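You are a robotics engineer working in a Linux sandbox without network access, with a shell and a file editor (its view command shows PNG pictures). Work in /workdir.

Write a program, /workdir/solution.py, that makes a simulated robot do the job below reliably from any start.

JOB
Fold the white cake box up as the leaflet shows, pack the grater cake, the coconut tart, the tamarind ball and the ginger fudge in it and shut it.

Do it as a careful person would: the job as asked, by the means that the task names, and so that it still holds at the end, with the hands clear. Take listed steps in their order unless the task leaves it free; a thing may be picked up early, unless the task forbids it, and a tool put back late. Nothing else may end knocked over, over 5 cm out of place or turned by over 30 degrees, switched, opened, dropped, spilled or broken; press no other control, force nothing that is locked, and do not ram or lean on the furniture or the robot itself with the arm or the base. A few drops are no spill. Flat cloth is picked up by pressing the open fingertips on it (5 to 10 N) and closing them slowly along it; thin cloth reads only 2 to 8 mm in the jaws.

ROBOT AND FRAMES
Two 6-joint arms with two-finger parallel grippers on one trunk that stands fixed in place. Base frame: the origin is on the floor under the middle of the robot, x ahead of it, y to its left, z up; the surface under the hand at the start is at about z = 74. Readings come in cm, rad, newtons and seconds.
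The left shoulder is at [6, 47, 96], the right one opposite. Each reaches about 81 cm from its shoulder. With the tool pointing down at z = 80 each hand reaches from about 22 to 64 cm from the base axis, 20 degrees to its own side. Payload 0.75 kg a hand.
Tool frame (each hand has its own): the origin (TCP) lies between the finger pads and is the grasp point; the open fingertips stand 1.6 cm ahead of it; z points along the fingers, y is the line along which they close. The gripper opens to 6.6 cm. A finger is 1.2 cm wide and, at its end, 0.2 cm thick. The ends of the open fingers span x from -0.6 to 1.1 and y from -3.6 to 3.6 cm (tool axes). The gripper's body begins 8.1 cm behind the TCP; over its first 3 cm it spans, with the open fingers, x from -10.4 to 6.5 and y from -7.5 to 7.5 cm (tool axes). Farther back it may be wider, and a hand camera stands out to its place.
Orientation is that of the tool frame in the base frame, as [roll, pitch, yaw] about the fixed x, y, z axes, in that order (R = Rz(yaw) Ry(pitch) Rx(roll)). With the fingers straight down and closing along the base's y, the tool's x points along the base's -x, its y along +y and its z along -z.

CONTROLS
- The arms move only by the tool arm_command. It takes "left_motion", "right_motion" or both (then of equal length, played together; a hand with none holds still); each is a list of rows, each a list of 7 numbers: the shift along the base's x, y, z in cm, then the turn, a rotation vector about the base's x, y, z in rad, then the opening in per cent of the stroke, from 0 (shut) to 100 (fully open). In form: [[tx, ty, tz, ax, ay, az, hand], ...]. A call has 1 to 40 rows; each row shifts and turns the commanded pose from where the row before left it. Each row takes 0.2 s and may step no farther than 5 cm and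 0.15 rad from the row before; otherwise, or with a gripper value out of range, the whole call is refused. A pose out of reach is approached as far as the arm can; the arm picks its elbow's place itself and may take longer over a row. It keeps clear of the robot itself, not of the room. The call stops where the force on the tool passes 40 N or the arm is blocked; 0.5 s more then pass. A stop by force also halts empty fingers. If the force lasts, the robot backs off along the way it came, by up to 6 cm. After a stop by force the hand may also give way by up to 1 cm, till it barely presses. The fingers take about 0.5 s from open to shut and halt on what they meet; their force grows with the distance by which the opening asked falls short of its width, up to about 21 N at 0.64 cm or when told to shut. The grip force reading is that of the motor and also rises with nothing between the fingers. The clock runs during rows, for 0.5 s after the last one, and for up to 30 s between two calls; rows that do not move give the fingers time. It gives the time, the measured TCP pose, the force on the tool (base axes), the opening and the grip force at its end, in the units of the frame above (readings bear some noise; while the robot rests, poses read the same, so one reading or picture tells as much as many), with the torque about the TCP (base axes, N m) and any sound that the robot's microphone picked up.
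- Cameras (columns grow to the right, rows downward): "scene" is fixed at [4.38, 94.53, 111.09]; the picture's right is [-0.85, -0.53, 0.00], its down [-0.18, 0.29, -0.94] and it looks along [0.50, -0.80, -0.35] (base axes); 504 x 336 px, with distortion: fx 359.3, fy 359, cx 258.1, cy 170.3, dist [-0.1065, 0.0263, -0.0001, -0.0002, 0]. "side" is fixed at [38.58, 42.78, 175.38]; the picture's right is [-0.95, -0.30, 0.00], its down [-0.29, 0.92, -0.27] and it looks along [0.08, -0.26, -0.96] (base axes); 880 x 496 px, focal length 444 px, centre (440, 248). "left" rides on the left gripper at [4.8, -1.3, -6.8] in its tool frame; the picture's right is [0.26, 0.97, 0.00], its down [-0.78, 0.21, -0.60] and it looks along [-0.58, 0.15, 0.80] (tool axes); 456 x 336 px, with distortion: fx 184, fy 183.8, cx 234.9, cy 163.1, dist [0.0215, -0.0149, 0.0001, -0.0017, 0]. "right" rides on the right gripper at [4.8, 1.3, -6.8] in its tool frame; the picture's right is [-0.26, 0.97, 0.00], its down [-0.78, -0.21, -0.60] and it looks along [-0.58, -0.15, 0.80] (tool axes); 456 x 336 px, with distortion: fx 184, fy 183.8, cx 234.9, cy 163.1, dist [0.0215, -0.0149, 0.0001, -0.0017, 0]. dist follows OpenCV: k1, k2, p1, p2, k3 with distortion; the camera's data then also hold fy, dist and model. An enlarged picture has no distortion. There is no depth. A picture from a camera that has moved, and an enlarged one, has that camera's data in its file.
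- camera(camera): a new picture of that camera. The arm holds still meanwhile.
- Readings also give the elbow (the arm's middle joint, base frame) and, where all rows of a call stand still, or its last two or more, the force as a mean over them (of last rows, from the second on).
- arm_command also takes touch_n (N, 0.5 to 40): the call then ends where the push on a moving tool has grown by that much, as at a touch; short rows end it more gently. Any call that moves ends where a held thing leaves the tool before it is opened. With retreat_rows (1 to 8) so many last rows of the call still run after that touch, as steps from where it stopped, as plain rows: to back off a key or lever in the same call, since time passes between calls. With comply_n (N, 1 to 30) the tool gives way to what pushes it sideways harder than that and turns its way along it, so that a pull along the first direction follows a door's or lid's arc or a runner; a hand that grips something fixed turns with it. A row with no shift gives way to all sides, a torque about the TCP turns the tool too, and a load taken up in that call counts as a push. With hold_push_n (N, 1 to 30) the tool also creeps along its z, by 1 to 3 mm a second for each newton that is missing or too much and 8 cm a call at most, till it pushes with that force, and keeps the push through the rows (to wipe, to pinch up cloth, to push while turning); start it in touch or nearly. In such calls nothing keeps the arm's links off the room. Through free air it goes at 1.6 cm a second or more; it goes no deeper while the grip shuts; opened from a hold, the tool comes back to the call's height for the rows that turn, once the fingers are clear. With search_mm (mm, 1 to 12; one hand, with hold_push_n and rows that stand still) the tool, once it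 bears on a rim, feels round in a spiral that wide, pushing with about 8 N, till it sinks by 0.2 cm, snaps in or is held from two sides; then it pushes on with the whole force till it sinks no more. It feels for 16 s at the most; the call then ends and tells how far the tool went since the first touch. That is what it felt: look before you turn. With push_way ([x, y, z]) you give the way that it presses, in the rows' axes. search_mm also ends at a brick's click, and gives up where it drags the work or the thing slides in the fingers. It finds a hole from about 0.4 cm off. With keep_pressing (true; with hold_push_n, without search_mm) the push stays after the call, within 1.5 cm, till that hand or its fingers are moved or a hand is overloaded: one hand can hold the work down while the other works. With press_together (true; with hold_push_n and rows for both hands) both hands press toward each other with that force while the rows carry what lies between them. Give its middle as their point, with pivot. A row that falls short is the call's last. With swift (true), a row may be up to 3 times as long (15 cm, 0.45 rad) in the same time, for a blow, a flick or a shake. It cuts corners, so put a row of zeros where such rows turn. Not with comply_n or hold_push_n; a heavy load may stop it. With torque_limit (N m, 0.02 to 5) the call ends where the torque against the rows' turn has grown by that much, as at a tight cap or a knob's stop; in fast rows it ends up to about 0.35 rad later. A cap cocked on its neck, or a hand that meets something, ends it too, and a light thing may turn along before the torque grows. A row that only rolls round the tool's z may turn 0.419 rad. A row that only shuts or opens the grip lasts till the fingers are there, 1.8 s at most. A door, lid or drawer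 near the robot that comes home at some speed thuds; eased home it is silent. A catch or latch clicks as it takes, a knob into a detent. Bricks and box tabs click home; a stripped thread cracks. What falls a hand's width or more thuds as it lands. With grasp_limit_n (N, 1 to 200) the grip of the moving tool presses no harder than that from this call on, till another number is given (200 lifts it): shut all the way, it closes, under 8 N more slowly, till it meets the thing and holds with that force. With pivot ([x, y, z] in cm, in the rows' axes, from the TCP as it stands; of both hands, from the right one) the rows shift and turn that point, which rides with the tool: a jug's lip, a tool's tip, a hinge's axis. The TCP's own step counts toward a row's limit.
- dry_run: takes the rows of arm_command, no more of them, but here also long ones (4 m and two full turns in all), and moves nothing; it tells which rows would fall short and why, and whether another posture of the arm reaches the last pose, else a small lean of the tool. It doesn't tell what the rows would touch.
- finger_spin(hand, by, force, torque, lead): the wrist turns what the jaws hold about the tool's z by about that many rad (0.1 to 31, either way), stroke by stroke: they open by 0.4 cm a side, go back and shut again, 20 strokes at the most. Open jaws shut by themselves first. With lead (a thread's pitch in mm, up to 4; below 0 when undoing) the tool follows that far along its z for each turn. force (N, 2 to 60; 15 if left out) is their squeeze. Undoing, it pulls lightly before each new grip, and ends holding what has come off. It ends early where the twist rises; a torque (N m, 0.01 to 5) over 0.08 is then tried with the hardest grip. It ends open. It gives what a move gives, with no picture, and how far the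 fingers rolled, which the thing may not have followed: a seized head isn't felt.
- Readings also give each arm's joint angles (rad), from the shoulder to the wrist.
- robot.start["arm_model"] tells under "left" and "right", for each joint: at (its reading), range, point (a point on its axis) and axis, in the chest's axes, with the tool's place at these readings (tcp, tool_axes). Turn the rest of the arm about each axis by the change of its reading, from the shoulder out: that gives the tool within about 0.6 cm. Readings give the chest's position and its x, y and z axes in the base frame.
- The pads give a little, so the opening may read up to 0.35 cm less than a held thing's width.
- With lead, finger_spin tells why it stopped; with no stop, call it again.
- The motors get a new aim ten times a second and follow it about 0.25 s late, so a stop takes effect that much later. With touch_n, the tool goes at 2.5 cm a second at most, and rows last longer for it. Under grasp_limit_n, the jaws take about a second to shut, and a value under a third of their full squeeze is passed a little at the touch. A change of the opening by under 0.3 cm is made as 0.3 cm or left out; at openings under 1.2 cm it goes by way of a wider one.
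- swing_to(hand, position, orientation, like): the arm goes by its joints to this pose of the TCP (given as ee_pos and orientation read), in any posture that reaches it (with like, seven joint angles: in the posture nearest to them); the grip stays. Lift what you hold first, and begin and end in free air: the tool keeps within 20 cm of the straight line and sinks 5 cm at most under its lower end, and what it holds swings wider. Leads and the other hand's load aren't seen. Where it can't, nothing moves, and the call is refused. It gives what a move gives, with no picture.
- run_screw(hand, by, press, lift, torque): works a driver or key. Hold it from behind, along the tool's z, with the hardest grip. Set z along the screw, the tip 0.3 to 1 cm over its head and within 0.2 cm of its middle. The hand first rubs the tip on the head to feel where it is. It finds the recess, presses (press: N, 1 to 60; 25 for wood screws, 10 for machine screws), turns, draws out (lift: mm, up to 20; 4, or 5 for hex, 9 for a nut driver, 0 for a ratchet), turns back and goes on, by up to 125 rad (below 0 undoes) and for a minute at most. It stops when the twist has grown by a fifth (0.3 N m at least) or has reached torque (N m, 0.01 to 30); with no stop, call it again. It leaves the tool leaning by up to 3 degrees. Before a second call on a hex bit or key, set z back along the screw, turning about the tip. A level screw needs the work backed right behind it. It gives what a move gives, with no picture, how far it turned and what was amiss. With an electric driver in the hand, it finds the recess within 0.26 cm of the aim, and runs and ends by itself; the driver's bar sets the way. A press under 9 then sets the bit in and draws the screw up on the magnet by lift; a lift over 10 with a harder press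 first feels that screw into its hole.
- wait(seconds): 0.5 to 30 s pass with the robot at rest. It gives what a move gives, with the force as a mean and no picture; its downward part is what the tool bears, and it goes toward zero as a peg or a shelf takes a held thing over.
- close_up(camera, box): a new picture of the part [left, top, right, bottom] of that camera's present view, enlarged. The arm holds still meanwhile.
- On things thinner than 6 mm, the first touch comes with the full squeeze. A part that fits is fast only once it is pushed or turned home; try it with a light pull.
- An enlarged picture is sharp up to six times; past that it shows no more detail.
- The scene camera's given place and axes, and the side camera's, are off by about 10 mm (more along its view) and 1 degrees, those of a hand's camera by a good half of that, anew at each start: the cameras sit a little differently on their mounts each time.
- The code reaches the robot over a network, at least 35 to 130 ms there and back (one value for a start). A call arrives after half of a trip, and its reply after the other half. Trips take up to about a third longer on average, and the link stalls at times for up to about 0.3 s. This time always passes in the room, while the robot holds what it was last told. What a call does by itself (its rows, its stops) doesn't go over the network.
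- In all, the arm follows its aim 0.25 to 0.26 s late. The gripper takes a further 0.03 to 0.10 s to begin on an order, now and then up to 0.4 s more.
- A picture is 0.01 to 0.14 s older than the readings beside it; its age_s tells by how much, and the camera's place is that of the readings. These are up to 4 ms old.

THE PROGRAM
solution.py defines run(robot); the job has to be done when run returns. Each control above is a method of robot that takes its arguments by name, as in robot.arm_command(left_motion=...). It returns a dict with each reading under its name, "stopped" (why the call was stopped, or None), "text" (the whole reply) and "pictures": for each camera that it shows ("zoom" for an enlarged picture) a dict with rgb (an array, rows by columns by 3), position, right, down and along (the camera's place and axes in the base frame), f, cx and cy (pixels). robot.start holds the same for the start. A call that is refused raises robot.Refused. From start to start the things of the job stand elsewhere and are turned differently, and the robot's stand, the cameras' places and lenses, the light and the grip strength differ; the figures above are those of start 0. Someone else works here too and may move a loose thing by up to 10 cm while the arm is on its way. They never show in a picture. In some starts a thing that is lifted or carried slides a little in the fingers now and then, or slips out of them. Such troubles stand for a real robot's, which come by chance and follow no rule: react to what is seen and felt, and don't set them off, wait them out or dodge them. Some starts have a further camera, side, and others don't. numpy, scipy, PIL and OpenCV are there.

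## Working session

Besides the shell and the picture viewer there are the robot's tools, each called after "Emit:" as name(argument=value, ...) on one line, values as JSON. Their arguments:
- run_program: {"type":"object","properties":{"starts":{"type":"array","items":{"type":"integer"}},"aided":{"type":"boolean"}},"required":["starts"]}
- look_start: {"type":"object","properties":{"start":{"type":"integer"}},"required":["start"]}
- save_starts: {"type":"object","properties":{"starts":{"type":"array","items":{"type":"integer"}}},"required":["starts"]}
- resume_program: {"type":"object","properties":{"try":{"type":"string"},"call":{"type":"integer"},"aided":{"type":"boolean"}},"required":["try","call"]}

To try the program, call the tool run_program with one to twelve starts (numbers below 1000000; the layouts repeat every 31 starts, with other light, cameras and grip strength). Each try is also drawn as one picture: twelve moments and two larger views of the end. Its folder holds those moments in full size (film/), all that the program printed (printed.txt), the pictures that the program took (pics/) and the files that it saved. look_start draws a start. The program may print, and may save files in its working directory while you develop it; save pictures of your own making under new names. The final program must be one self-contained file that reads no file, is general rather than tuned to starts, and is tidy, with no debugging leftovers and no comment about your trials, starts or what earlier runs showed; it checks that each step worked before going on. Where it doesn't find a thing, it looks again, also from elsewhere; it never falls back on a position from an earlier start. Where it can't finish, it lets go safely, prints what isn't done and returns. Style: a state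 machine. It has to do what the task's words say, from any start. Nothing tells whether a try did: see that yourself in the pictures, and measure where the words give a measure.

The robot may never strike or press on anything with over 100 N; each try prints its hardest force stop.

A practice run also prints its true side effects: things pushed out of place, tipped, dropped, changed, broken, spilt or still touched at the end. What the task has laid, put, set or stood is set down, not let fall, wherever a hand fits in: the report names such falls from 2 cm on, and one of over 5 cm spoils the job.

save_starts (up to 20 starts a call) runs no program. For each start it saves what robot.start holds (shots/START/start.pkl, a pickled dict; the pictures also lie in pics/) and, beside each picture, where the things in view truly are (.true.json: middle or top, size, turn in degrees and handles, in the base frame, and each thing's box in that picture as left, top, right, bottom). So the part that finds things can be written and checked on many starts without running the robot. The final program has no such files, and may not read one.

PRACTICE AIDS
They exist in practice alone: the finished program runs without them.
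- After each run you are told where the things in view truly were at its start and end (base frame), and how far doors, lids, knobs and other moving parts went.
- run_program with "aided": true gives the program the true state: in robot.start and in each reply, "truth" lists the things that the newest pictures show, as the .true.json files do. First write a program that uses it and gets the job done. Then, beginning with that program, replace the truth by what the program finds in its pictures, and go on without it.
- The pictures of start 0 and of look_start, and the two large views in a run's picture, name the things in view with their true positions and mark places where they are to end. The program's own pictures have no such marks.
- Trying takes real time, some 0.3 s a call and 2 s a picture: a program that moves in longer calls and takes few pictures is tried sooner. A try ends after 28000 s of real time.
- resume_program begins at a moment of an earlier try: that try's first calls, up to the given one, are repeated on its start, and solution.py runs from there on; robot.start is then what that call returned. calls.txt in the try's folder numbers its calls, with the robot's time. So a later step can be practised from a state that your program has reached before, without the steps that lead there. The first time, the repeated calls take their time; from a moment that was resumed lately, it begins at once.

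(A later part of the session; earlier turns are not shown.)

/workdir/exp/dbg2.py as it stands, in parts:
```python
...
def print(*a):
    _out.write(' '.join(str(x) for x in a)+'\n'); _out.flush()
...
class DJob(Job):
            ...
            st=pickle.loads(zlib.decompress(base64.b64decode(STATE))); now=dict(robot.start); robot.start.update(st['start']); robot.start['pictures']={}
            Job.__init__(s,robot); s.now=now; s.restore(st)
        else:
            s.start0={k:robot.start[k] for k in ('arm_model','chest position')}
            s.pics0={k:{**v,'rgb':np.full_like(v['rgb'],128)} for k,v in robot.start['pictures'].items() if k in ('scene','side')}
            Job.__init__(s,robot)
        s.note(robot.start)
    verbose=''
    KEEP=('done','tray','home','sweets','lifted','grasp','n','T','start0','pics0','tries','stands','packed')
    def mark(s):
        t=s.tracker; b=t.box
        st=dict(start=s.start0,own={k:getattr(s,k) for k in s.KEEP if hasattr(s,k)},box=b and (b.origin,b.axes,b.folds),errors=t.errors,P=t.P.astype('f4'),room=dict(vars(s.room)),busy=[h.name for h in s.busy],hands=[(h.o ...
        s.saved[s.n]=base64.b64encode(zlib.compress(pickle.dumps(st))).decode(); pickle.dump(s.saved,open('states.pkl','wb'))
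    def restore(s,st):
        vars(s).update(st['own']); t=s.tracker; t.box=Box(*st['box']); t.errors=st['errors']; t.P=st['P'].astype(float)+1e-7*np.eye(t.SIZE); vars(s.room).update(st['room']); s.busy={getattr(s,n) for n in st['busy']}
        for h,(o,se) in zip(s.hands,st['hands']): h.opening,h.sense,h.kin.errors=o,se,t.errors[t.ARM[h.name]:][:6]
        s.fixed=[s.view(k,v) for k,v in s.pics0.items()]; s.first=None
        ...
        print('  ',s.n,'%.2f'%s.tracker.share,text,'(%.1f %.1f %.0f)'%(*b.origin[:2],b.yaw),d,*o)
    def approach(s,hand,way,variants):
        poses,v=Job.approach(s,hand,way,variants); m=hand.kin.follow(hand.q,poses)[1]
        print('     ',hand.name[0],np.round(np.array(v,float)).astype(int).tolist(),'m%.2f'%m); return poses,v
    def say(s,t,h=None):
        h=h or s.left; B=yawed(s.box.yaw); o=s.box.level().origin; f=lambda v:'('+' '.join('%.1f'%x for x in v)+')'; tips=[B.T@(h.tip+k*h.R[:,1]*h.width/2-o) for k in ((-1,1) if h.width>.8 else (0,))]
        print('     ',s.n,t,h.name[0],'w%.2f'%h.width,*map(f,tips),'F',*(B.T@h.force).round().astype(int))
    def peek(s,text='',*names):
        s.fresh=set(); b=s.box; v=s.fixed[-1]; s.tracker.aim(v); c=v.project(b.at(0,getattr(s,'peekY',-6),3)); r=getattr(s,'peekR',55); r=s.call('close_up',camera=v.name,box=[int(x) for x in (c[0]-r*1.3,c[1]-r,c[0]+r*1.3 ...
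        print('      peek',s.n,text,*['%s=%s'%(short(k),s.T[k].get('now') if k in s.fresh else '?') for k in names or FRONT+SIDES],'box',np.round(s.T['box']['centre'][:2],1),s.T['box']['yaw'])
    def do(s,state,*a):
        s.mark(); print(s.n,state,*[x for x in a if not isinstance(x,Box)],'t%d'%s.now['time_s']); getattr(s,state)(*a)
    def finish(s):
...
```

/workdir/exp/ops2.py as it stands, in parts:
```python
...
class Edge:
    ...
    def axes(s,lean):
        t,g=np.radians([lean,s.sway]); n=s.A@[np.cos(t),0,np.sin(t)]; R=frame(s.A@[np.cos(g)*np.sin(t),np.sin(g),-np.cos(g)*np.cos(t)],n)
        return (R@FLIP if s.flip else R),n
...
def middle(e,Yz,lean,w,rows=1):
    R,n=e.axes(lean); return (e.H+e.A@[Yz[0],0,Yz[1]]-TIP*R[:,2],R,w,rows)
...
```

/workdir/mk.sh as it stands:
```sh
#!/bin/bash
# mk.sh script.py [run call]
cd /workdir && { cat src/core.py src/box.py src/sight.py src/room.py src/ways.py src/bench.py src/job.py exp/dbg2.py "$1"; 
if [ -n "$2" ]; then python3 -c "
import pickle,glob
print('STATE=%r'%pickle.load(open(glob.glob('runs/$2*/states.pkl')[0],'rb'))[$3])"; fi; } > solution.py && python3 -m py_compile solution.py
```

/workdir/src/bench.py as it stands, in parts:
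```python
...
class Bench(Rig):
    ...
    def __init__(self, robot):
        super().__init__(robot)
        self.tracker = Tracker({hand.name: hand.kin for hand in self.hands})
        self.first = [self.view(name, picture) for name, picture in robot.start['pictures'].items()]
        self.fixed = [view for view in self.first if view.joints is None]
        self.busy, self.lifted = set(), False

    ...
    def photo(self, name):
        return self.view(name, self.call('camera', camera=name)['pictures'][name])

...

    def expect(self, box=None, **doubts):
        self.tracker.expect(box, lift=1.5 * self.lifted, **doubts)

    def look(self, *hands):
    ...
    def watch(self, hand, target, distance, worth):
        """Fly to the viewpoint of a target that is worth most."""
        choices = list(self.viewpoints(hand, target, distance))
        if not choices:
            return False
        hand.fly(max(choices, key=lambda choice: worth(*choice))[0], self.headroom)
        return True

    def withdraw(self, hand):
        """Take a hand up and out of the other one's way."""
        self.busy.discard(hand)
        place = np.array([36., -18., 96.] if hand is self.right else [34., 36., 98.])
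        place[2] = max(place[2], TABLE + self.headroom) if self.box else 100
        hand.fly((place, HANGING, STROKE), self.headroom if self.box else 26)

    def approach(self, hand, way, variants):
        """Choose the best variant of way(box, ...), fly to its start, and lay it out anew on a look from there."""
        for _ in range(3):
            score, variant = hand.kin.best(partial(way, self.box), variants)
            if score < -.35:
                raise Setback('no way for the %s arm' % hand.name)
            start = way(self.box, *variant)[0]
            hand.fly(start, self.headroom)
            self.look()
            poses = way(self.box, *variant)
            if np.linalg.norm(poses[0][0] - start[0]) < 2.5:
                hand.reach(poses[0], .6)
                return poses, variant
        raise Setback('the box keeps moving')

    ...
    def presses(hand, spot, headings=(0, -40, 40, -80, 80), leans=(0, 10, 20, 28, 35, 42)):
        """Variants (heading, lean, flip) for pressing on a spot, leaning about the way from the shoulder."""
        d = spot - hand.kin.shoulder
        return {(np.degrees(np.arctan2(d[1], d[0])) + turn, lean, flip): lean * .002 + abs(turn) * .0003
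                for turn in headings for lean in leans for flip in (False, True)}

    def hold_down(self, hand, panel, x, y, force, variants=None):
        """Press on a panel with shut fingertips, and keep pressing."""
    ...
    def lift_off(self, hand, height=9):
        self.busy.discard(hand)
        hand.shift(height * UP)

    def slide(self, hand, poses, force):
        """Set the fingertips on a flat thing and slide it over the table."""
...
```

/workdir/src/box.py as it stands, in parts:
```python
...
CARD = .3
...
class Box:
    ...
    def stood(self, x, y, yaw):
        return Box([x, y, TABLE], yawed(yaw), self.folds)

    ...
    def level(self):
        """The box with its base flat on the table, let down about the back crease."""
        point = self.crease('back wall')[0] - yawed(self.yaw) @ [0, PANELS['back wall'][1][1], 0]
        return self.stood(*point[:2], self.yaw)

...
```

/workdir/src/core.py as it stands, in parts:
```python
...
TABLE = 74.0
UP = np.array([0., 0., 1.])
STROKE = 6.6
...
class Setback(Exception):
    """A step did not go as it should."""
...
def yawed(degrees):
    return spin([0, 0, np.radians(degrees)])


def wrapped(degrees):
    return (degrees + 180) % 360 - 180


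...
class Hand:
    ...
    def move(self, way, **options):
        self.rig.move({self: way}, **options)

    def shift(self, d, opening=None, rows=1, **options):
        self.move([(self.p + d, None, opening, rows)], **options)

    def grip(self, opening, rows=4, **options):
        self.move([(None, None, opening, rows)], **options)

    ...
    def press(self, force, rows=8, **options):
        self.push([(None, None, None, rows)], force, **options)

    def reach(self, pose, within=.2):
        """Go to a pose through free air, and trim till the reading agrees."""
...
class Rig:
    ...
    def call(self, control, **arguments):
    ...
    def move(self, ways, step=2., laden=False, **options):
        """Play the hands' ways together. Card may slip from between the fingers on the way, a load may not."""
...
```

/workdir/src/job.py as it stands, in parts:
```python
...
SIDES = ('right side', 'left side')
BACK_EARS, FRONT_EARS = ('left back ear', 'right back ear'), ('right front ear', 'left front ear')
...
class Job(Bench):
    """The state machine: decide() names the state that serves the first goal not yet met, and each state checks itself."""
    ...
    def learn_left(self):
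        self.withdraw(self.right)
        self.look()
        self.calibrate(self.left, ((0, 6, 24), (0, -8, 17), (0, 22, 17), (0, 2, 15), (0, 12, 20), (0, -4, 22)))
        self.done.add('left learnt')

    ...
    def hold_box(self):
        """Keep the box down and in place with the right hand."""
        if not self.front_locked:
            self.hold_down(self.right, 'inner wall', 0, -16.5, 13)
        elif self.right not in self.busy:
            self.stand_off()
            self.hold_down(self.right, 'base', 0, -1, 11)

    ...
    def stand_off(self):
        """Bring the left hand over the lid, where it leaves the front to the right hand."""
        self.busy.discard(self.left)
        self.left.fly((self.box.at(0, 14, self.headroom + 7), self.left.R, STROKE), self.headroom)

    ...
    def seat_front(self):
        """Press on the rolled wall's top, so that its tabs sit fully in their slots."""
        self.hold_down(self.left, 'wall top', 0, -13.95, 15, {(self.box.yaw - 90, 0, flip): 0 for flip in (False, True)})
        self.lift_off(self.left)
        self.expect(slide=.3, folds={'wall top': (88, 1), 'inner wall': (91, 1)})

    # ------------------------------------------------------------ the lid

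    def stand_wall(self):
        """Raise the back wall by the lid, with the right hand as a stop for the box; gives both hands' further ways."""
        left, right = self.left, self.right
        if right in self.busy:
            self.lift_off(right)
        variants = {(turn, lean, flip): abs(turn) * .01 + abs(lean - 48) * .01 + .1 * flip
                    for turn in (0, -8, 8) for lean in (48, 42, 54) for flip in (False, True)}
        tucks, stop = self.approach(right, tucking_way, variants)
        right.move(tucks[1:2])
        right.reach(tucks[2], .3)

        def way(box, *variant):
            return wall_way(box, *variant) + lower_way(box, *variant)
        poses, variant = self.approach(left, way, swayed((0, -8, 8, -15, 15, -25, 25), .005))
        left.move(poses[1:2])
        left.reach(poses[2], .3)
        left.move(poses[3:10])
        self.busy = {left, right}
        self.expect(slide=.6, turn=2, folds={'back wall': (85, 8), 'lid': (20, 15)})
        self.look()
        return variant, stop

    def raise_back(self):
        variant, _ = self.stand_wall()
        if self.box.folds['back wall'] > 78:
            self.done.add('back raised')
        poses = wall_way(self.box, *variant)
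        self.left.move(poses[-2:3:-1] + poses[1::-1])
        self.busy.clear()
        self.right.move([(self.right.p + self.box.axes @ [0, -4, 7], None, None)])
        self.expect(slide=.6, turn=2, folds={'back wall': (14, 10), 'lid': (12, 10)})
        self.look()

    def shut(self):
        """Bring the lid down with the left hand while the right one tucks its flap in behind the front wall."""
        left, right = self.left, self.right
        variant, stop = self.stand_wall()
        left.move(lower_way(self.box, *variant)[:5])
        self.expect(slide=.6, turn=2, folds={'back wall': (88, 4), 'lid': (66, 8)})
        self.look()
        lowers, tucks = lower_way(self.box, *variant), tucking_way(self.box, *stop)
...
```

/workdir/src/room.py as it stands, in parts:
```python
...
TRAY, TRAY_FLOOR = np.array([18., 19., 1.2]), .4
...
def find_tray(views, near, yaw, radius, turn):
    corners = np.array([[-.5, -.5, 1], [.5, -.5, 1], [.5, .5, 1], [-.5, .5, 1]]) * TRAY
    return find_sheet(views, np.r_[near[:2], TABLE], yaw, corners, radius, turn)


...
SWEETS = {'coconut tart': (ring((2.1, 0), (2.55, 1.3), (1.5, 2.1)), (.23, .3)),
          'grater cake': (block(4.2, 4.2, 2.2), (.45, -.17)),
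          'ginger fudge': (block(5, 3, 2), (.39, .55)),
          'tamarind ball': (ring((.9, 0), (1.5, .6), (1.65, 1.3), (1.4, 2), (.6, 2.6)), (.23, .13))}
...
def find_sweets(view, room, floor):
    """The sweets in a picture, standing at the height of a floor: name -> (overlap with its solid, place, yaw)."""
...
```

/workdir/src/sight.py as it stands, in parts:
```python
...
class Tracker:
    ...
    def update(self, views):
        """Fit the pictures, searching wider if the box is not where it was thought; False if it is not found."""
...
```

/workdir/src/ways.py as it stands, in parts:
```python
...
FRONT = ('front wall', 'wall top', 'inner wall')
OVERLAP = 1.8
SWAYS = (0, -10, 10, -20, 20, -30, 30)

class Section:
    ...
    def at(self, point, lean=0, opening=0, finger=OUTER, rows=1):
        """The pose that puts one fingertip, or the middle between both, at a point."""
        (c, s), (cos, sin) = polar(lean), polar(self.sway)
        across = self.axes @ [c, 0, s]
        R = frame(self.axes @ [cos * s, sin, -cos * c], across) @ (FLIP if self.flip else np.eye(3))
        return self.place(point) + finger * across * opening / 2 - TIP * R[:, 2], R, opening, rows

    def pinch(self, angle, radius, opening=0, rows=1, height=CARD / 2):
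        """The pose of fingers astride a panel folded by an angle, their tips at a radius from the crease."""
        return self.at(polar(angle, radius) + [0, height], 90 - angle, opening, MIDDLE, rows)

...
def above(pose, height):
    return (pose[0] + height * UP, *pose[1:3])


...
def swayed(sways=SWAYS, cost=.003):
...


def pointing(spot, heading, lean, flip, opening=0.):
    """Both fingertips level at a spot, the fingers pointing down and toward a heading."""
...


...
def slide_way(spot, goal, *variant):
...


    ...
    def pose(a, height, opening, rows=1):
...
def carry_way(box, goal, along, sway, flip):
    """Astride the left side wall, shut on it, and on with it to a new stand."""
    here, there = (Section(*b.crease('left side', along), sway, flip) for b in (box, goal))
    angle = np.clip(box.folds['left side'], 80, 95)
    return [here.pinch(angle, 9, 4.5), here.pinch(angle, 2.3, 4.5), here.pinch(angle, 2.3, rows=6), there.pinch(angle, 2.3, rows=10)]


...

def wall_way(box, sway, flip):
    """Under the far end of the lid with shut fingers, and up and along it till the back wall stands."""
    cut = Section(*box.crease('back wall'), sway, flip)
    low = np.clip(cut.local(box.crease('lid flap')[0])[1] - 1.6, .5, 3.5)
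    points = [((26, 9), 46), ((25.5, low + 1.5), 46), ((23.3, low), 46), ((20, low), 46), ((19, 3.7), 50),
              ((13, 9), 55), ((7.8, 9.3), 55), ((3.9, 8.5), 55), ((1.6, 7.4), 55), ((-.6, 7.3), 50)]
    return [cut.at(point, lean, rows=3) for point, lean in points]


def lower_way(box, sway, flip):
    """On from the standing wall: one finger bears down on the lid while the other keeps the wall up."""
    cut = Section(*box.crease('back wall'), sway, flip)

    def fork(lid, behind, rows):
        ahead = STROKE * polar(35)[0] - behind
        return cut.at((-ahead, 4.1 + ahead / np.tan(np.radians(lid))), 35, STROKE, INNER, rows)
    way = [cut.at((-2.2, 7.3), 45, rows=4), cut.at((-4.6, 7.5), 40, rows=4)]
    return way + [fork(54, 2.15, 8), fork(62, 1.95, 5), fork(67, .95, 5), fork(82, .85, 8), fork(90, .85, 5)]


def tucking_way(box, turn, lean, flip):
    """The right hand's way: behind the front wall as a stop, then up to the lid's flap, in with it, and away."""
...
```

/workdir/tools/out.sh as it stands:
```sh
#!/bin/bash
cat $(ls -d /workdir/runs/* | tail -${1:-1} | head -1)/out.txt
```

```bash
cd /workdir; grep -n -A14 "^def poke2" exp/ops2.py | cut -c1-220;  grep -n -A12 "^def pull_back" exp/ops2.py | cut -c1-220; for r in 100 101; do echo R$r; cat runs/${r}_*/out.txt 2>/dev/null | cut -c1-200 | head -24 || true; done; cat exp/e72.py | cut -c1-250
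```

```text
254:def poke2(r,path,pics=True):
255-    h=r.left; b=tbox(r)
256-    def way(g,f):
257-        e=Edge(r.o,r.B@yawed(270),g,f); return [e.tip(y,z,l,0,n) for y,z,l,n in path]
258-    sc,k,q=h.kin.best({(g,f):(way(g,f),abs(g)*.004) for g in (0,-15,15) for f in (0,1)}); print('   plan',k,round(sc,2),q.round(1)); w=way(*k)
259-    h.fly(*w[0][:3],q,16); h.reach(*w[1][:3],within=.3)
260-    for p,x in zip(path[2:],w[2:]):
261-        h.move([x]); r.say('poke %s'%(p,),pic=(8,20) if pics else None); c=r.B.T@(np.array(r.T['lid']['centre'])-r.o); la=r.T['lid']['now']
262-        print('      beta',round(np.degrees(np.arctan2(c[2]-.15,c[1]-8.65)-np.arctan2(8.13*np.sin(np.radians(la)),4.94+8.13*np.cos(np.radians(la))))))
263-def squeeze_ear(r,side,end,a0,top=165,rr=3.,z=2.3):
264-    h=r.left; r.look(); H=r.W(side*8.15,end*8.33,z); M=r.B@np.diag([side,end,1.])
265-    def pose(a,lean,f,clear=0,up=0,rows=2):
266-        a=np.radians(a); d,m=np.array([-np.sin(a),np.cos(a),0]),np.array([np.cos(a),np.sin(a),0]); A,B=np.array([0,-rr,0.]),rr*d
267-        for _ in range(3):
268-            u=unit(A-B+[.3,0,0]); A=np.array([.15+clear+.8*abs(u[1]),-rr,0]); B=rr*d+m*(.15+clear+.8*abs(u@d))
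344:def pull_back(r,top=85,s=1.3,la=8,end=25):
345-    h=r.left; b=tbox(r); a=b.folds['lid flap']; l0=b.folds['lid']; a0=max(a,55)
346-    def way(f):
347-        E=lambda be,l:Edge(*b.folded(lid=l,back_wall=be).crease('lid flap'),0,f)
348-        return [E(0,l0).pinch(a,s+6,4.5),E(0,l0).pinch(a,s,4.5),E(0,l0).pinch(a0,s,0,rows=8)]+[E(be,la).pinch(np.interp(be,(0,30,top),(a0,a0-10,end)),s,rows=2) for be in np.linspace(0,top,9)[1:]]
349-    sc,k,q=h.kin.best({f:(way(f),0) for f in (0,1)}); print('   plan',k,round(sc,2),q.round(1)); w=way(k)
350-    h.fly(*w[0][:3],q,14); h.reach(*w[1][:3],within=.3); h.move(w[2:7]); r.say('half',pic=(10,20)); print(beta(r)); h.move(w[7:]); r.say('lifted',pic=(10,20)); print(beta(r)); h.move(w[-2:6:-1]); h.grip(4,3); h.shift
351-def stop_pose(r,y,z,lean,f=0,w=STROKE,rows=1,X=0):
352-    R=r.B@yawed(90)@spin([0,-np.radians(lean),0])@np.diag([-1.,1,-1]); R=R@FLIP if f else R
353-    return (r.W(X,y,z)-TIP*R[:,2],R,w,rows)
R100
28.4 29
   press (5, 270) 0.21
9 hold l w0.0 tip [-0.5 21.9  0.2] F [ 0 -1 14] [40.2, 13.8, 74.1] -19 0 Lfear=90 Llidwing=90 Lside=89 Rlidwing=84 Rside=91 fwall=90 innerwall=95 lidflap=96 walltop=84
11 flattened l w0.0 tip [-0.4 21.9  7.8] F [-2 -1 -6] [40.2, 13.8, 74.1] -19 0 lid=7
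3
20 flat [-2.2 -0.7  0.9] l w3.2 tip [ 4.4 22.5  0.9] F [-1  0 16] [40.1, 14.0, 74.1] -18 0 Lbear=94 Rlidwing=172 lid=0
22 free l w4.0 tip [ 6.1 21.6  5.8] F [-3  1 -5] [39.9, 14.1, 74.1] -17 0 Rlidwing=98 lid=6
     right lid wing 98.0
29 flat [-3.5 -0.4  0.5] l w3.1 tip [-4.2 21.6  0.7] F [ 2 -1 14] [40.2, 13.8, 74.2] -20 0 Llidwing=172 lid=0
31 free l w4.0 tip [-8.3 22.2  6.8] F [-2 -1 -7] [40.2, 13.9, 74.1] -19 0 Llidwing=98 Rbear=87 lid=4
     left lid wing 97.9
33  l w4.0 tip [-8.2 22.3 12.8] F [-2  0 -7] [40.2, 13.9, 74.1] -19 0 
1
   plan (0, 0) 0.23 [-0.3  0.9  1.3  0.6  1.5  2.3]
40 poke (28.8, 0.5, 46, 5) l w0.0 tip [-0.  29.2  0.6] F [12 11 -6] [40.2, 13.9, 74.1] -19 0 
      beta 1
43 poke (28, 3.5, 50, 5) l w0.0 tip [-0.  28.5  3.7] F [-4  5 -3] [40.2, 13.9, 74.1] -19 0 lid=18
      beta 0
46 poke (21.7, 9.3, 55, 6) l w0.0 tip [-0.2 20.9  9.1] F [11  6 -6] [40.2, 13.9, 74.1] -20 0 lid=24
      beta 24
49 poke (16.4, 9.3, 55, 4) l w0.0 tip [-0.3 16.5  9.2] F [12  5 -5] [40.2, 13.9, 74.1] -20 0 lid=30
      beta 32
52 poke (12.2, 10, 55, 4) l w0.0 tip [-0.2 12.3 10. ] F [11  5 -6] [40.2, 13.9, 74.2] -20 0 lid=35
      beta 49
R101
   plan (0, 1) 0.25 [-0.3  0.6  1.8  0.8  1.4 -0.9]
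7 poke (25, 4, 55, 5) l w0.0 tip [-0.1 25.   3.8] F [ 9  4 -8] [35.5, 10.6, 74.1] -12 0 Llidwing=98 Lside=89 Rlidwing=98 Rside=90 bwall=14 fwall=89 innerwall=95 lid=14 lidflap=96 walltop=84
      beta 14
11 poke (21.7, 9, 55, 6) l w0.0 tip [ 0.1 21.7  9. ] F [ 9  3 -6] [35.5, 10.6, 74.1] -12 0 Lfear=90 lid=20
      beta 25
14 poke (16.4, 9.3, 55, 4) l w0.0 tip [ 0.1 16.4  9.2] F [10  3 -6] [35.5, 10.6, 74.1] -12 0 bwall=34 lid=29
      beta 34
17 poke (12.5, 8.5, 55, 4) l w0.0 tip [-0.  12.4  8.7] F [3 2 3] [35.5, 10.6, 74.1] -12 0 Rbear=87 bwall=47 lid=37
      beta 47
20 poke (10.3, 7.4, 55, 4) l w0.0 tip [ 0.1 10.2  7.5] F [-9  3  4] [35.5, 10.6, 74.1] -12 0 Lbear=93 bwall=61
      beta 61
23 poke (8.3, 7.3, 50, 4) l w0.0 tip [0.1 8.3 7.2] F [-1  2 -4] [35.5, 10.6, 74.1] -12 0 Rbear=89 bwall=77
      beta 77
26 poke (6.5, 7.3, 45, 4) l w0.0 tip [-0.1  6.5  7. ] F [-2  4 -5] [35.5, 10.6, 74.1] -12 0 bwall=90 lid=39
      beta 90
29 poke (5, 7.3, 42, 4) l w0.0 tip [0.1 4.9 7.3] F [-1  4 -5] [35.5, 10.6, 74.1] -12 0 lid=53
      beta 91
32 poke (3.2, 7.1, 38, 4) l w0.0 tip [0.1 3.1 7.2] F [-4  5  0] [35.5, 10.6, 74.1] -12 0 lid=64
      beta 91
35 poke (1.5, 6.6, 34, 4) l w0.0 tip [-0.   1.3  6.7] F [-8  6  4] [35.5, 10.6, 74.1] -12 0 lid=75
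      beta 91
38 poke (-0.5, 6, 30, 4) l w0.0 tip [-0.  -0.5  5.9] F [-8  6  4] [35.5, 10.6, 74.1] -12 0 lid=83
      beta 91
41 poke (-2.5, 5.4, 25, 4) l w0.0 tip [ 0.  -2.6  5.3] F [-9  7  3] [35.4, 10.6, 74.1] -12 0 lid=88
def run(robot):
    r=DRig(robot); r.look(); h=r.left; h.opening=0; r.right.opening=0
    r.right.press(10,4,keep_pressing=True); away(h,10)
    r.T.setdefault('left lid wing',{'now':90}); r.T.setdefault('right lid wing',{'now':84}); r.T.setdefault('lid flap',{'now':96})
    print(r.T['lid']['now'],beta(r))
    hold(r,h,r.W(0,22,.3),F=8,tilt=5,height=20); away(h,8); r.say('flattened',pic=(15,20)); print(beta(r))
    crease2(r,'right lid wing',22,4.1); crease2(r,'left lid wing',22,4.1); away(h,6); r.say('',pic=(15,20)); print(beta(r))
    poke2(r,[(34,5.5,46,1),(32,.5,46,1),(28.8,.5,46,5),(28,3.5,50,5),(21.7,9.3,55,6),(16.4,9.3,55,4),(12.2,10,55,4),(8.7,10,55,4),(14,10,55,4),(26,10,55,6)])
    print('MARK',r.n)
    away(r.right,10); park(r); away(h,12)
    carry(r,(34.5,10),-19,Y=0); away(h,8); h.move([(r.W(-8,25,25),None,None)],step=4)
    pack(r,'tamarind ball',3.3,2,3.3,None)
    pack(r,'ginger fudge',-3.3,2.6,3,(0,180))
    pack(r,'grater cake',3.3,-3.8,4.2,(0,90,180,270))
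    pack(r,'coconut tart',-3.1,-3.6,5.1,None); away(r.right,4)
    backstop(r); print('MARK',r.n)
    r.save()
```

```bash
cd /workdir; grep -n "find_tray\|find_sweets" tools/*.py | cut -c1-260; sed -n 160,225p src/sight.py; sed -n 304,336p src/sight.py
```

```text
tools/t6.py:7:    S={n:T[n] for n in SWEETS if n in T}; F=find_sweets(V['side'],r,74.4); c=np.median([f[1] for f in F.values()],0); p,yaw,fit=find_tray(list(V.values()),c,0,6,45)
    axes = axes.T
    turns = np.c_[np.cross(axes, PIVOT - point), axes]
    return np.r_[np.c_[axes, 0 * axes], turns] if slide else turns


def search(views, outline, origin, radius, turn, step=1.):
    """The shift and turn on the table at which a pale thing's outline(view) best parts it from the green around."""
    steps = np.arange(-radius, radius + .01, step)
    shifts = np.stack(np.meshgrid(steps, steps, 0.), -1).reshape(-1, 1, 3)
    turns = np.radians(np.arange(-turn, turn + .01, 3 * step))
    score = np.zeros((len(turns), len(shifts)))
    for view in views:
        points, signs = outline(view)
        for k, angle in enumerate(turns if len(points) else ()):
            placed = (points - origin) @ spin(UP * angle).T + origin + shifts
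            score[k] += view.sample(view.contrast, view.project(placed)) @ signs
    k, n = np.unravel_index(score.argmax(), score.shape)
    return score[k, n], shifts[n, 0], np.degrees(turns[k])


class Tracker:
    """Least-squares estimate, with its covariance, of the box and of the errors of cameras and joints."""
    CAMERA = {'scene': 0, 'side': 6, 'left': 12, 'right': 18}
    ARM = {'left': 24, 'right': 30}
    POSE, FOLD, SIZE = 36, 41, 41 + len(NAMES)
    WEIGHT = .25

    def __init__(self, arms):
        self.arms, self.errors, self.box = arms, np.zeros(self.POSE), None
        fixed, mount, joints = [1.] * 3 + [.016] * 3, [.45] * 3 + [.008] * 3, [.02, .012, .014, .04, .03, .03]
        self.P = np.diag(np.square(2 * fixed + 2 * mount + 2 * joints + [0.] * (self.SIZE - self.POSE)))

    def loosen(self, index, sigma, anew):
        if anew:
            self.P[index], self.P[:, index] = 0, 0
        self.P[index, index] += np.square(sigma)

    def expect(self, box=None, slide=.3, turn=1., lift=0., bend=1., folds=()):
        """Tell how far the box may be from where it is thought to be; folds: name -> (angle, doubt), in degrees."""
        box = box or self.box
        if not lift:
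            box = box.stood(*box.origin[:2], box.yaw)
        self.box = box.folded({name: angle for name, (angle, _) in dict(folds).items()})
        tilt = max(lift / 12, .006)
        self.loosen(self.POSE + np.array([0, 1, 5]), [slide, slide, np.radians(turn)], False)
        self.loosen(self.POSE + np.array([2, 3, 4]), [max(lift, .03), tilt, tilt], True)
        self.loosen(np.arange(self.FOLD + 1, self.SIZE), np.radians(bend), False)
        for name, (_, doubt) in dict(folds).items():
            self.loosen(self.FOLD + NAMES.index(name), np.radians(doubt), True)

    def doubt(self, name):
        k = self.FOLD + NAMES.index(name)
        return np.degrees(np.sqrt(self.P[k, k]))

    def aim(self, view, errors=None, own=0):
        """Put a view's camera where it truly is."""
        errors = self.errors if errors is None else errors
        axes, eye = view.given
        if view.name in self.ARM:
            eye, axes = self.arms[view.name].displaced(view.joints, errors[self.ARM[view.name]:][:6], eye, axes)
        error = errors[self.CAMERA[view.name]:][:6] + own
        view.eye, view.axes = eye + axes @ error[:3], axes @ spin(error[3:])
        return view

    def state(self, x, views):
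        """The box for the corrections x; the views' cameras are set to match."""
    def accept(self, views, x, H):
        self.box, self.errors = self.state(x, views), self.errors + x[:self.POSE]
        self.P = np.linalg.inv(H)[:self.SIZE, :self.SIZE]
        for name, k in self.ARM.items():
            self.arms[name].errors = self.errors[k:k + 6]

    def search(self, views, box, *extent):
        return search(views, lambda view: self.aim(view).silhouette(box), box.origin, *extent)

    def update(self, views):
        """Fit the pictures, searching wider if the box is not where it was thought; False if it is not found."""
        best = self.fit(views)
        if best[1] < .8:
            _, shift, turn = self.search(views, self.box, 12, 30)
            best = max(best, self.fit(views, np.r_[shift[:2], np.radians(turn)]), key=lambda result: result[0])
        self.share = best[1]
        if best[1] > .55:
            self.accept(views, *best[2:])
        return best[1] > .55

    def find_blank(self, views):
        """Find the flat blank anywhere on the table."""
        guesses = []
        for yaw in range(0, 360, 60):
            box = Box([46, 25, TABLE], yawed(yaw))
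            score, shift, turn = self.search(views, box, 26, 30, 2)
            guesses.append((score, Box(box.origin + shift, yawed(yaw + turn))))
        self.expect(box, 1.5, 4, bend=0)
        fits = []
        for _, self.box in sorted(guesses, key=lambda guess: -guess[0])[:4]:
            fits.append((self.fit(views)[0], self.box))
        self.box = max(fits, key=lambda fit: fit[0])[1]
        return self.update(views)
```

```bash
cd /workdir; python3 - <<'E'
s=open('src/ways.py').read()
s=s.replace("((1.6, 7.4), 55), ((-.6, 7.3), 50)]","((1.6, 7.4), 55), ((-1.8, 7.3), 47)]")
s=s.replace("    way = [cut.at((-2.2, 7.3), 45, rows=4), cut.at((-4.6, 7.5), 40, rows=4)]\n    return way + [fork(54","    return [cut.at((-4.6, 7.5), 40, rows=4), fork(54")
s=s.replace("""def wall_way(""","""def pack_way(box, name, place, yaw, heading, turn, lean, flip):
    \"\"\"Astride a sweet, up with it, over the box's wall and down; the hand keeps its lean, so the sweet stays level.\"\"\"
    def grasp(spot, toward, opening):
        p, R, *_ = pointing(spot + 1.3 * UP, toward, lean, flip)
        return p + .6 * R[:, 2], R, opening
    solid = SWEETS[name][0]
    heading += wrapped(4 * (yaw - heading)) / 4 * (len(solid) == 8)
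    width = np.ptp(solid @ yawed(heading - yaw)[:, 1])
    pick, held = (grasp(place, heading, opening) for opening in (min(width + 2.6, STROKE), 0))
    put, free = (grasp(box.at(*SPOTS[name], CARD + .3), box.yaw + 90 + turn, opening) for opening in (0, width + .9))
    return [above(pick, 8), above(pick, 2.4), pick, above(held, 6), above(put, 5.7), above(put, 2), put, free, above(free, 9)]


def wall_way(""")
s=s.replace("SWAYS = (0,","SPOTS = {'grater cake': (3.1, 2.2), 'ginger fudge': (-3.1, 3), 'coconut tart': (-3, -2.9), 'tamarind ball': (3.2, -3)}\nSWAYS = (0,")
open('src/ways.py','w').write(s)

s=open('src/bench.py').read()
s=s.replace("def approach(self, hand, way, variants):","def approach(self, hand, way, variants, look=None):").replace("""            self.look()
            poses = way""","""            (look or self.look)()
            poses = way""")
s=s.replace("""        self.tracker.expect(box, lift=1.5 * self.lifted, **doubts)
""","""        self.tracker.expect(box, lift=1.5 * self.lifted, folds={**self.settled, **dict(folds)}, **doubts)
""").replace("def expect(self, box=None, **doubts)","def expect(self, box=None, folds=(), **doubts)").replace("self.busy, self.lifted = set(), False","self.busy, self.lifted, self.settled = set(), False, {}")
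open('src/bench.py','w').write(s)

s=open('src/job.py').read()
s=s.replace("""        self.expect(slide=.3, folds={'wall top': (88, 1), 'inner wall': (91, 1)})
""","""        self.settled = {name: (89.7, .3) for name in FRONT + FRONT_EARS + SIDES}
""")
s=s.replace("self.hold_down(self.right, 'base', 0, -1, 11)","self.hold_down(self.right, 'base', 0, -2, 11)")
a=s.index("    def stand_wall(self)")
s=s[:a]+'''    def stand_wall(self):
        """Raise the back wall by the lid with the left hand; gives the variant of its way."""
        left = self.left

        def way(box, *variant):
            return wall_way(box, *variant) + lower_way(box, *variant)
        poses, variant = self.approach(left, way, swayed((0, -8, 8, -15, 15, -25, 25), .005))
        left.move(poses[1:2])
        left.reach(poses[2], .3)
        left.move(poses[3:10])
        self.busy.add(left)
        self.expect(slide=.6, turn=2, folds={'back wall': (87, 8), 'lid': (38, 12)})
        self.look()
        return variant

    def raise_back(self):
        self.hold_box()
        poses = wall_way(self.box, *self.stand_wall())
        if self.box.folds['back wall'] > 78:
            self.done.add('back raised')
        self.left.move(poses[-2:4:-1] + [above(poses[0], 3)])
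        self.busy.clear()
        self.lift_off(self.right)
        self.expect(slide=.6, turn=2, folds={'back wall': (14, 10), 'lid': (14, 10)})
        self.look()

    def shut(self):
        """Bring the lid down with the left hand while the right one stops the box and tucks the flap in."""
        left, right = self.left, self.right
        variants = {(turn, lean, flip): abs(turn) * .03 + abs(lean - 48) * .01 + .1 * flip
                    for turn in (0, -8, 8) for lean in (48, 42, 54) for flip in (False, True)}
        tucks, stop = self.approach(right, tucking_way, variants)
        right.move(tucks[1:2])
        right.reach(tucks[2], .3)
        variant = self.stand_wall()
        left.move(lower_way(self.box, *variant)[:4])
        self.expect(slide=.6, turn=2, folds={'back wall': (88, 4), 'lid': (66, 8)})
        self.look()
        lowers, tucks = lower_way(self.box, *variant), tucking_way(self.box, *stop)
        right.move(tucks[3:5])
        right.move(tucks[5:9])
        self.move({left: lowers[4:5], right: [(*tucks[9][:3], 8)]})
        right.move(tucks[10:])
        left.move(lowers[5:])
        left.press(8)
        left.shift(self.box.axes @ [0, 8, 10])
        self.busy.clear()
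        self.expect(slide=.6, turn=2, folds={'back wall': (88, 4), 'lid': (92, 8), 'lid flap': (88, 15)})
        self.look()

    # ------------------------------------------------------------ tray and sweets

    def glance(self):
        """Note the sweets that the right hand's camera shows well; gives their names and the picture."""
        view = self.photo('right')
        found = {name: sweet for name, (overlap, *sweet) in find_sweets(view, self.room, TABLE + .35).items() if overlap > .6}
        self.sweets.update(found)
        return found, view

    def look_over(self, spot, distance):
        right = self.right
        self.watch(right, spot, distance, lambda pose, q: -pose[1][2, 2] - .1 * np.abs(q - right.q).max())
        return self.glance()

    def spot_tray(self, sweets, view):
        views = [view] + [self.photo(view.name) for view in self.fixed]
        near, yaw, turn = (*self.tray, 36) if self.tray else (np.median([place for place, _ in sweets.values()], axis=0), 0, 90)
        *tray, fit = find_tray(views, near, yaw, 12, turn)
        if fit < .25:
            raise Setback('the tray was not found')
        self.tray = tray

    def survey(self):
        sweets, view = self.look_over(self.tray[0] if self.tray else np.array([50, -7, TABLE]) + [6, 6, 0] * np.random.uniform(-1, 1, 3), 27)
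        if not self.tray and len(sweets) < 3:
            raise Setback('the sweets were not found')
        self.spot_tray(sweets, view)

    def move_tray(self, goal):
        """Slide the tray by a fingertip set in its middle."""
        right = self.right

        def way(_, *variant):
            return slide_way(self.tray[0] + TRAY_FLOOR * UP, goal + TRAY_FLOOR * UP, *variant)
        poses, _ = self.approach(right, way, self.presses(right, self.tray[0]), lambda: self.spot_tray(*self.glance()))
        self.home = self.home or self.tray
        self.slide(right, poses, 8)
        self.tray = goal, self.tray[1]
        self.survey()

    def pack(self, name):
        right = self.right

        def way(box, *variant):
            return pack_way(box, name, *self.sweets[name], *variant)

        def look():
            if name not in self.glance()[0]:
                del self.sweets[name]
                raise Setback('the %s is not where it was' % name)
        variants = {(heading, turn, lean, flip): lean * .004 + abs(turn) * .004 + abs(heading - 50) * .0005
                    for heading in range(-70, 171, 30) for turn in (0, -12) for lean in (0, 10, 16, 21, 26) for flip in (False, True)}
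        poses, variant = self.approach(right, way, variants, look)
        right.reach(poses[1], .25)
        right.move([(*poses[2], 4)])
        right.grip(0, 6, grasp_limit_n=3)
        if abs(right.width + .9 - poses[7][2]) > .9:
            raise Setback('the %s was missed' % name)
        right.move(poses[3:5], laden=True)
        self.look()
        poses = way(self.box, *variant)
        right.move(poses[4:6], laden=True)
        right.move([(*poses[6], 4)], laden=True)
        right.grip(right.width + .9, 5)
        right.shift(9 * UP)
        self.sweets[name] = self.box.at(*SPOTS[name], CARD), 0
        self.glance()
'''
open('src/job.py','w').write(s)
s=open('exp/dbg2.py').read()
s=s.replace("'stands','packed')","'stands','packed','settled')").replace("""    def approach(s,hand,way,variants):
        poses,v=Job.approach(s,hand,way,variants)""","""    def glance(s):
        f,v=Job.glance(s); print('      see',s.n,*['%s %s %d'%(k.split()[1],(p-s.T[k]['centre'])[:2].round(1) if k in s.T else p.round(1),wrapped(4*(y-s.T[k]['yaw']))/4 if k in s.T and len(SWEETS[k][0])==8 else 0) for k,(p,y) in f.items()]); return f,v
    def spot_tray(s,*a):
        Job.spot_tray(s,*a); t=s.T.get('cooling tray'); print('      tray',s.tray[0][:2].round(1),round(s.tray[1]),'true',t and (t['centre'][:2],t['yaw']))
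    def approach(s,hand,way,variants,*a):
        poses,v=Job.approach(s,hand,way,variants,*a)""")
s=s.replace("*[x for x in a if not isinstance(x,Box)]","*[x for x in a if not isinstance(x,(Box,Hand))]")
open('exp/dbg2.py','w').write(s)
E
cat > exp/s10.py <<'E'
def script(j):
    left=j.left; j.peekY=4; j.peekR=60
    j.settled = {name: (89.7, .3) for name in FRONT + FRONT_EARS + SIDES}
    j.do('turn_up','lid flap',(0,-3,3),122)
    j.do('raise_back')
    j.do('survey')
    j.do('move_tray',np.array([52,-15,74.]))
    j.withdraw(j.right); j.do('carry',j.box.stood(35,8,-15)); j.withdraw(left)
    for n in SPOTS:
        j.do('pack',n); print('   in box',j.box.axes.T@(j.T[n]['centre']-j.box.origin),j.T[n]['yaw'])
E
./mk.sh exp/s10.py 161 501
```

```text
(no output)
```

Emit:
resume_program(try="161_start0", call=501, aided=true)

```text
start 0: the program ran to its end; ended at 868 s after 137 calls; force stops 0; side effects: none; picture: runs/163_start0/film.png
truly, at the start (base frame, cm): white cake box middle [41.0, 19.8, 74.1], turned 17.0 degrees; grater cake middle [45.0, -8.2, 75.5], turned -69.0 degrees; white cake box inside top [41.0, 19.9, 74.3], turned 17.0 degrees; coconut tart middle [47.3, -15.9, 75.4], turned -73.0 degrees; tamarind ball middle [53.0, -5.7, 75.7], turned -73.0 degrees; ginger fudge middle [55.4, -13.4, 75.4], turned 7.0 degrees; white cake box left side middle [30.9, 16.7, 74.1], turned to 0.0 degrees (shut 90.0, open 0.0); white cake box left front ear middle [34.1, 5.9, 74.1], turned to -0.0 degrees (shut 90.0, open 0.0); white cake box front wall middle [44.2, 9.1, 74.1], turned to -0.0 degrees (shut 90.0, open 0.0); white cake box wall top middle [45.0, 6.4, 74.1], turned to -0.0 degrees (shut 90.0, open 0.0); white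 cake box left back ear middle [27.7, 27.3, 74.1], turned to 0.0 degrees (shut 90.0, open 0.0); cooling tray middle [50.2, -10.8, 74.6], turned -73.0 degrees; white cake box inner wall middle [45.8, 3.8, 74.1], turned to 0.0 degrees (shut 90.0, open 0.0); white cake box back wall middle [37.9, 30.4, 74.1], turned to -0.0 degrees (shut 90.0, open 0.0); white cake box right side middle [51.2, 22.8, 74.1], turned to 0.0 degrees (shut 90.0, open 0.0); white cake box right front ear middle [54.4, 12.0, 74.1], turned to -0.0 degrees (shut 90.0, open 0.0)
truly, at the end (base frame, cm): white cake box middle [35.4, 8.0, 74.1], turned -15.0 degrees; grater cake middle [39.0, 9.1, 75.4], turned -14.0 degrees; white cake box inside top [35.4, 8.1, 74.3], turned -15.0 degrees; coconut tart middle [31.9, 6.2, 75.3], turned -47.0 degrees; tamarind ball middle [37.8, 4.5, 75.6], turned -47.0 degrees; ginger fudge middle [33.0, 11.5, 75.3], turned 76.0 degrees; white cake box wall top middle [33.2, -0.1, 79.1], turned to 88.3 degrees (shut 90.0, open 0.0); white cake box right side middle [43.3, 5.9, 76.6], turned to 89.7 degrees (shut 90.0, open 0.0); white cake box inner wall middle [33.3, 0.3, 76.7], turned to 90.8 degrees (shut 90.0, open 0.0); white cake box front wall middle [33.2, -0.4, 76.6], turned to 89.4 degrees (shut 90.0, open 0.0); white cake box lid flap middle [41.3, 30.6, 90.7], turned to 57.5 degrees (shut 90.0, open 0.0); white cake box left front ear middle [28.2, 1.2, 76.6], turned to 89.6 degrees (shut 90.0, open 0.0); white cake box right back ear middle [42.7, 14.7, 76.6], turned to 89.5 degrees (shut 90.0, open 0.0); white cake box left side middle [27.5, 10.0, 76.6], turned to 89.5 degrees (shut 90.0, open 0.0); white cake box left back ear middle [32.3, 17.5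, 76.6], turned to 87.6 degrees (shut 90.0, open 0.0); white cake box back wall middle [38.1, 18.3, 75.6], turned to 34.8 degrees (shut 90.0, open 0.0)
truly, parts that move: white cake box left side turns from 90 (shut) to 0 (open) degrees: 0 at the start, 0 to 89.6 on the way, 89.5 at the end; white cake box left front ear turns from 90 (shut) to 0 (open) degrees: -0 at the start, -0 to 89.6 on the way, 89.6 at the end; white cake box front wall turns from 90 (shut) to 0 (open) degrees: -0 at the start, -0 to 89.4 on the way, 89.4 at the end; white cake box wall top turns from 90 (shut) to 0 (open) degrees: -0 at the start, -0 to 88.4 on the way, 88.3 at the end; white cake box left back ear turns from 90 (shut) to 0 (open) degrees: 0 at the start, 0 to 89.6 on the way, 87.6 at the end; white cake box inner wall turns from 90 (shut) to 0 (open) degrees: 0 at the start, 0 to 90.8 on the way, 90.8 at the end; white cake box back wall turns from 90 (shut) to 0 (open) degrees: -0 at the start, -0 to 89.7 on the way, 34.8 at the end; white cake box right side turns from 90 (shut) to 0 (open) degrees: 0 at the start, 0 to 89.7 on the way, 89.7 at the end
```

```bash
cd /workdir; tools/out.sh
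```

```text
501 turn_up lid flap (0, -3, 3) 122 t684
   506 0.87 0.3s (39.2 11.6 -17) d[-0.4 -0.1  0.1] -0 fwall=90/89 top=90/88 inner=90/91 Lside=90/90 Lfear=90/90 Lbear=86/86 Lwing=105/? Rside=90/90 Rfear=90/? Rbear=89/88 Rwing=97/?
      l [0, 0, 0, 1] m0.58
   518 0.85 1.9s (39.2 11.6 -18) d[-0.5 -0.2  0.1] 0 lid=6/? flap=58/58
518 raise_back t703
   523 0.78 0.8s (39.3 11.7 -18) d[-0.4 -0.1  0.1] 0
      l [0, 0] m0.36
   531 0.82 1.3s (39.2 11.7 -17) d[-0.5 -0.1  0.1] 1 bwall=88/90 lid=29/26
   537 0.84 1.3s (39.0 11.3 -18) d[-0.5 -0.1  0.1] -0 bwall=35/35 lid=12/12
537 survey t729
      see 539 tart [-0.4  0.2] 0 cake [-0.1  0.4] -5 fudge [-0.3  0.3] 1 ball [-0.3  0.3] 0
      tray [ 49.2 -10.8] 18 true ([50.2, -10.8], -73.0)
541 move_tray [ 52. -15.  74.] t734
      see 543 tart [-0.4 -0. ] 0 cake [-0.5 -0. ] 1 fudge [-0.6  0. ] 1
      tray [ 49.2 -11.1] 21 true ([50.2, -10.8], -73.0)
      r [40, 0, 1] m0.23
      see 553 tart [-0.4  0.2] 0 cake [-0.4  0.4] 2 fudge [-0.4  0.3] 0 ball [-0.3  0.4] 0
      tray [ 52.  -14.1] 19 true ([52.9, -14.2], -72.0)
556 carry t751
   561 0.91 0.2s (39.0 11.3 -18) d[-0.5 -0.1  0.1] 0
      l [3, -10, 0] m0.25
   570 0.88 0.3s (34.9 7.8 -15) d[-0.5 -0.2  0.1] 0
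571 pack grater cake t776
      see 573 cake [-0.1  0.1] 0 tart [-0.4 -0.2] 0 ball [-0.2  0.1] 0 fudge [-0.7 -0. ] 0
      r [50, 0, 26, 1] m0.21
   583 0.82 0.3s (34.9 7.9 -15) d[-0.5 -0.1  0.1] -0
      see 588 cake [-0.5  0.4] 0
   in box [3.68 2.27 1.39] -14.0
588 pack ginger fudge t798
      see 590 fudge [-0.5 -0.1] 0 ball [0.5 0. ] 0
      r [50, 0, 26, 1] m0.24
   599 0.86 0.3s (34.9 7.9 -15) d[-0.5 -0.1  0.1] 0
      see 604 fudge [-0.3  0.5] 0 cake [-0.2  0.4] -8
   in box [-2.76  3.    1.29] 76.0
604 pack coconut tart t821
      see 606 tart [-0.6 -0. ] 0 ball [-0.5  0.3] 0
      r [50, 0, 10, 1] m0.29
   616 0.84 0.3s (34.9 7.9 -15) d[-0.5 -0.1  0.1] 0
      see 621 cake [-0.3  0.6] -6
   in box [-2.44 -2.42  1.29] -47.0
621 pack tamarind ball t845
      see 623 ball [-0.5  0.1] 0
      r [50, 0, 21, 1] m0.27
   633 0.83 0.3s (34.9 7.9 -15) d[-0.5 -0.1  0.1] 0
      see 638 ball [-0.5  0.2] 0 cake [-0.4  0.7] -2
   in box [ 3.69 -2.56  1.59] -47.0
END 638
```

```bash
cd /workdir; sed -i 's/        return \[above(pick, 8)/XX/' src/ways.py; python3 - <<'E'
s=open('/workdir/src/ways.py').read()
s=s.replace("[here.pinch(angle, 9, 4.5), here.pinch(angle, 2.3, 4.5),","[here.pinch(angle, 9, 3.5), here.pinch(angle, 2.6, 3.5),").replace("here.pinch(angle, 2.3, rows=6), there.pinch(angle, 2.3, rows=10)","here.pinch(angle, 2.6, rows=6), there.pinch(angle, 2.6, rows=10)")
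open('/workdir/src/ways.py','w').write(s)
E
cat > exp/s10.py <<'E'
def script(j):
    left=j.left; j.peekY=2; j.peekR=50
    j.withdraw(j.right); j.do('carry',j.box.stood(36,18,-12)); j.stand_off()
    mv=j.move
    def move(ways,*a,**k):
        mv(ways,*a,**k)
        if j.busy:
            for h in ways: j.say('',h)
            j.peek('','back wall','lid','lid flap')
    j.move=move
    j.do('shut')
    j.call('wait',seconds=20); j.peek('','back wall','lid','lid flap')
E
./mk.sh exp/s10.py 163 638
```

```text
(no output)
```

Emit:
resume_program(try="163_start0", call=638, aided=true)

```text
start 0: the program ran to its end; ended at 924 s after 38 calls; force stops 1, the hardest at 45 N; side effects: sweet box lid is still touched; picture: runs/164_start0/film.png
truly, at the start (base frame, cm): white cake box middle [41.0, 19.8, 74.1], turned 17.0 degrees; grater cake middle [45.0, -8.2, 75.5], turned -69.0 degrees; white cake box inside top [41.0, 19.9, 74.3], turned 17.0 degrees; coconut tart middle [47.3, -15.9, 75.4], turned -73.0 degrees; tamarind ball middle [53.0, -5.7, 75.7], turned -73.0 degrees; ginger fudge middle [55.4, -13.4, 75.4], turned 7.0 degrees; white cake box left side middle [30.9, 16.7, 74.1], turned to 0.0 degrees (shut 90.0, open 0.0); white cake box left front ear middle [34.1, 5.9, 74.1], turned to -0.0 degrees (shut 90.0, open 0.0); white cake box front wall middle [44.2, 9.1, 74.1], turned to -0.0 degrees (shut 90.0, open 0.0); white cake box wall top middle [45.0, 6.4, 74.1], turned to -0.0 degrees (shut 90.0, open 0.0); white cake box left back ear middle [27.7, 27.3, 74.1], turned to 0.0 degrees (shut 90.0, open 0.0); cooling tray middle [50.2, -10.8, 74.6], turned -73.0 degrees; white cake box inner wall middle [45.8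, 3.8, 74.1], turned to 0.0 degrees (shut 90.0, open 0.0); white cake box back wall middle [37.9, 30.4, 74.1], turned to -0.0 degrees (shut 90.0, open 0.0); white cake box right side middle [51.2, 22.8, 74.1], turned to 0.0 degrees (shut 90.0, open 0.0); white cake box right front ear middle [54.4, 12.0, 74.1], turned to -0.0 degrees (shut 90.0, open 0.0)
truly, at the end (base frame, cm): white cake box middle [37.0, 20.2, 74.1], turned -12.0 degrees; grater cake middle [40.6, 21.3, 75.4], turned -11.0 degrees; coconut tart middle [33.7, 17.9, 75.3], turned -44.0 degrees; tamarind ball middle [39.6, 16.6, 75.6], turned -44.0 degrees; ginger fudge middle [34.5, 23.5, 75.3], turned 78.0 degrees; white cake box lid flap middle [35.1, 11.4, 80.4], turned to 37.6 degrees (shut 90.0, open 0.0); white cake box wall top middle [35.3, 12.1, 79.1], turned to 87.9 degrees (shut 90.0, open 0.0); white cake box front wall middle [35.2, 11.7, 76.6], turned to 89.4 degrees (shut 90.0, open 0.0); white cake box inner wall middle [35.4, 12.4, 76.6], turned to 91.3 degrees (shut 90.0, open 0.0); white cake box lid middle [37.2, 21.0, 80.2], turned to 83.6 degrees (shut 90.0, open 0.0); white cake box left front ear middle [30.2, 13.2, 76.6], turned to 89.6 degrees (shut 90.0, open 0.0); white cake box back wall middle [38.8, 28.8, 76.6], turned to 88.2 degrees (shut 90.0, open 0.0); white cake box left back ear middle [33.4, 29.5, 76.6], turned to 89.5 degrees (shut 90.0, open 0.0); white cake box right back ear middle [44.0, 27.3, 76.6], turned to 89.5 degrees (shut 90.0, open 0.0); white cake box left lid wing middle [29.9, 21.9, 78.4], turned to 101.8 degrees (shut 90.0, open 0.0); white cake box right lid wing middle [44.3, 18.9, 78.4], turned to 99.4 degrees (shut 90.0, open 0.0)
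truly, parts that move: white cake box left side turns from 90 (shut) to 0 (open) degrees: 0 at the start, 0 to 89.6 on the way, 89.4 at the end; white cake box left front ear turns from 90 (shut) to 0 (open) degrees: -0 at the start, -0 to 89.6 on the way, 89.6 at the end; white cake box front wall turns from 90 (shut) to 0 (open) degrees: -0 at the start, -0 to 89.4 on the way, 89.4 at the end; white cake box wall top turns from 90 (shut) to 0 (open) degrees: -0 at the start, -0 to 88.4 on the way, 87.9 at the end; white cake box left back ear turns from 90 (shut) to 0 (open) degrees: 0 at the start, 0 to 90.1 on the way, 89.5 at the end; white cake box inner wall turns from 90 (shut) to 0 (open) degrees: 0 at the start, 0 to 91.3 on the way, 91.3 at the end; white cake box back wall turns from 90 (shut) to 0 (open) degrees: -0 at the start, -0 to 90.5 on the way, 88.2 at the end; white cake box right side turns from 90 (shut) to 0 (open) degrees: 0 at the start, 0 to 89.7 on the way, 89.7 at the end
```

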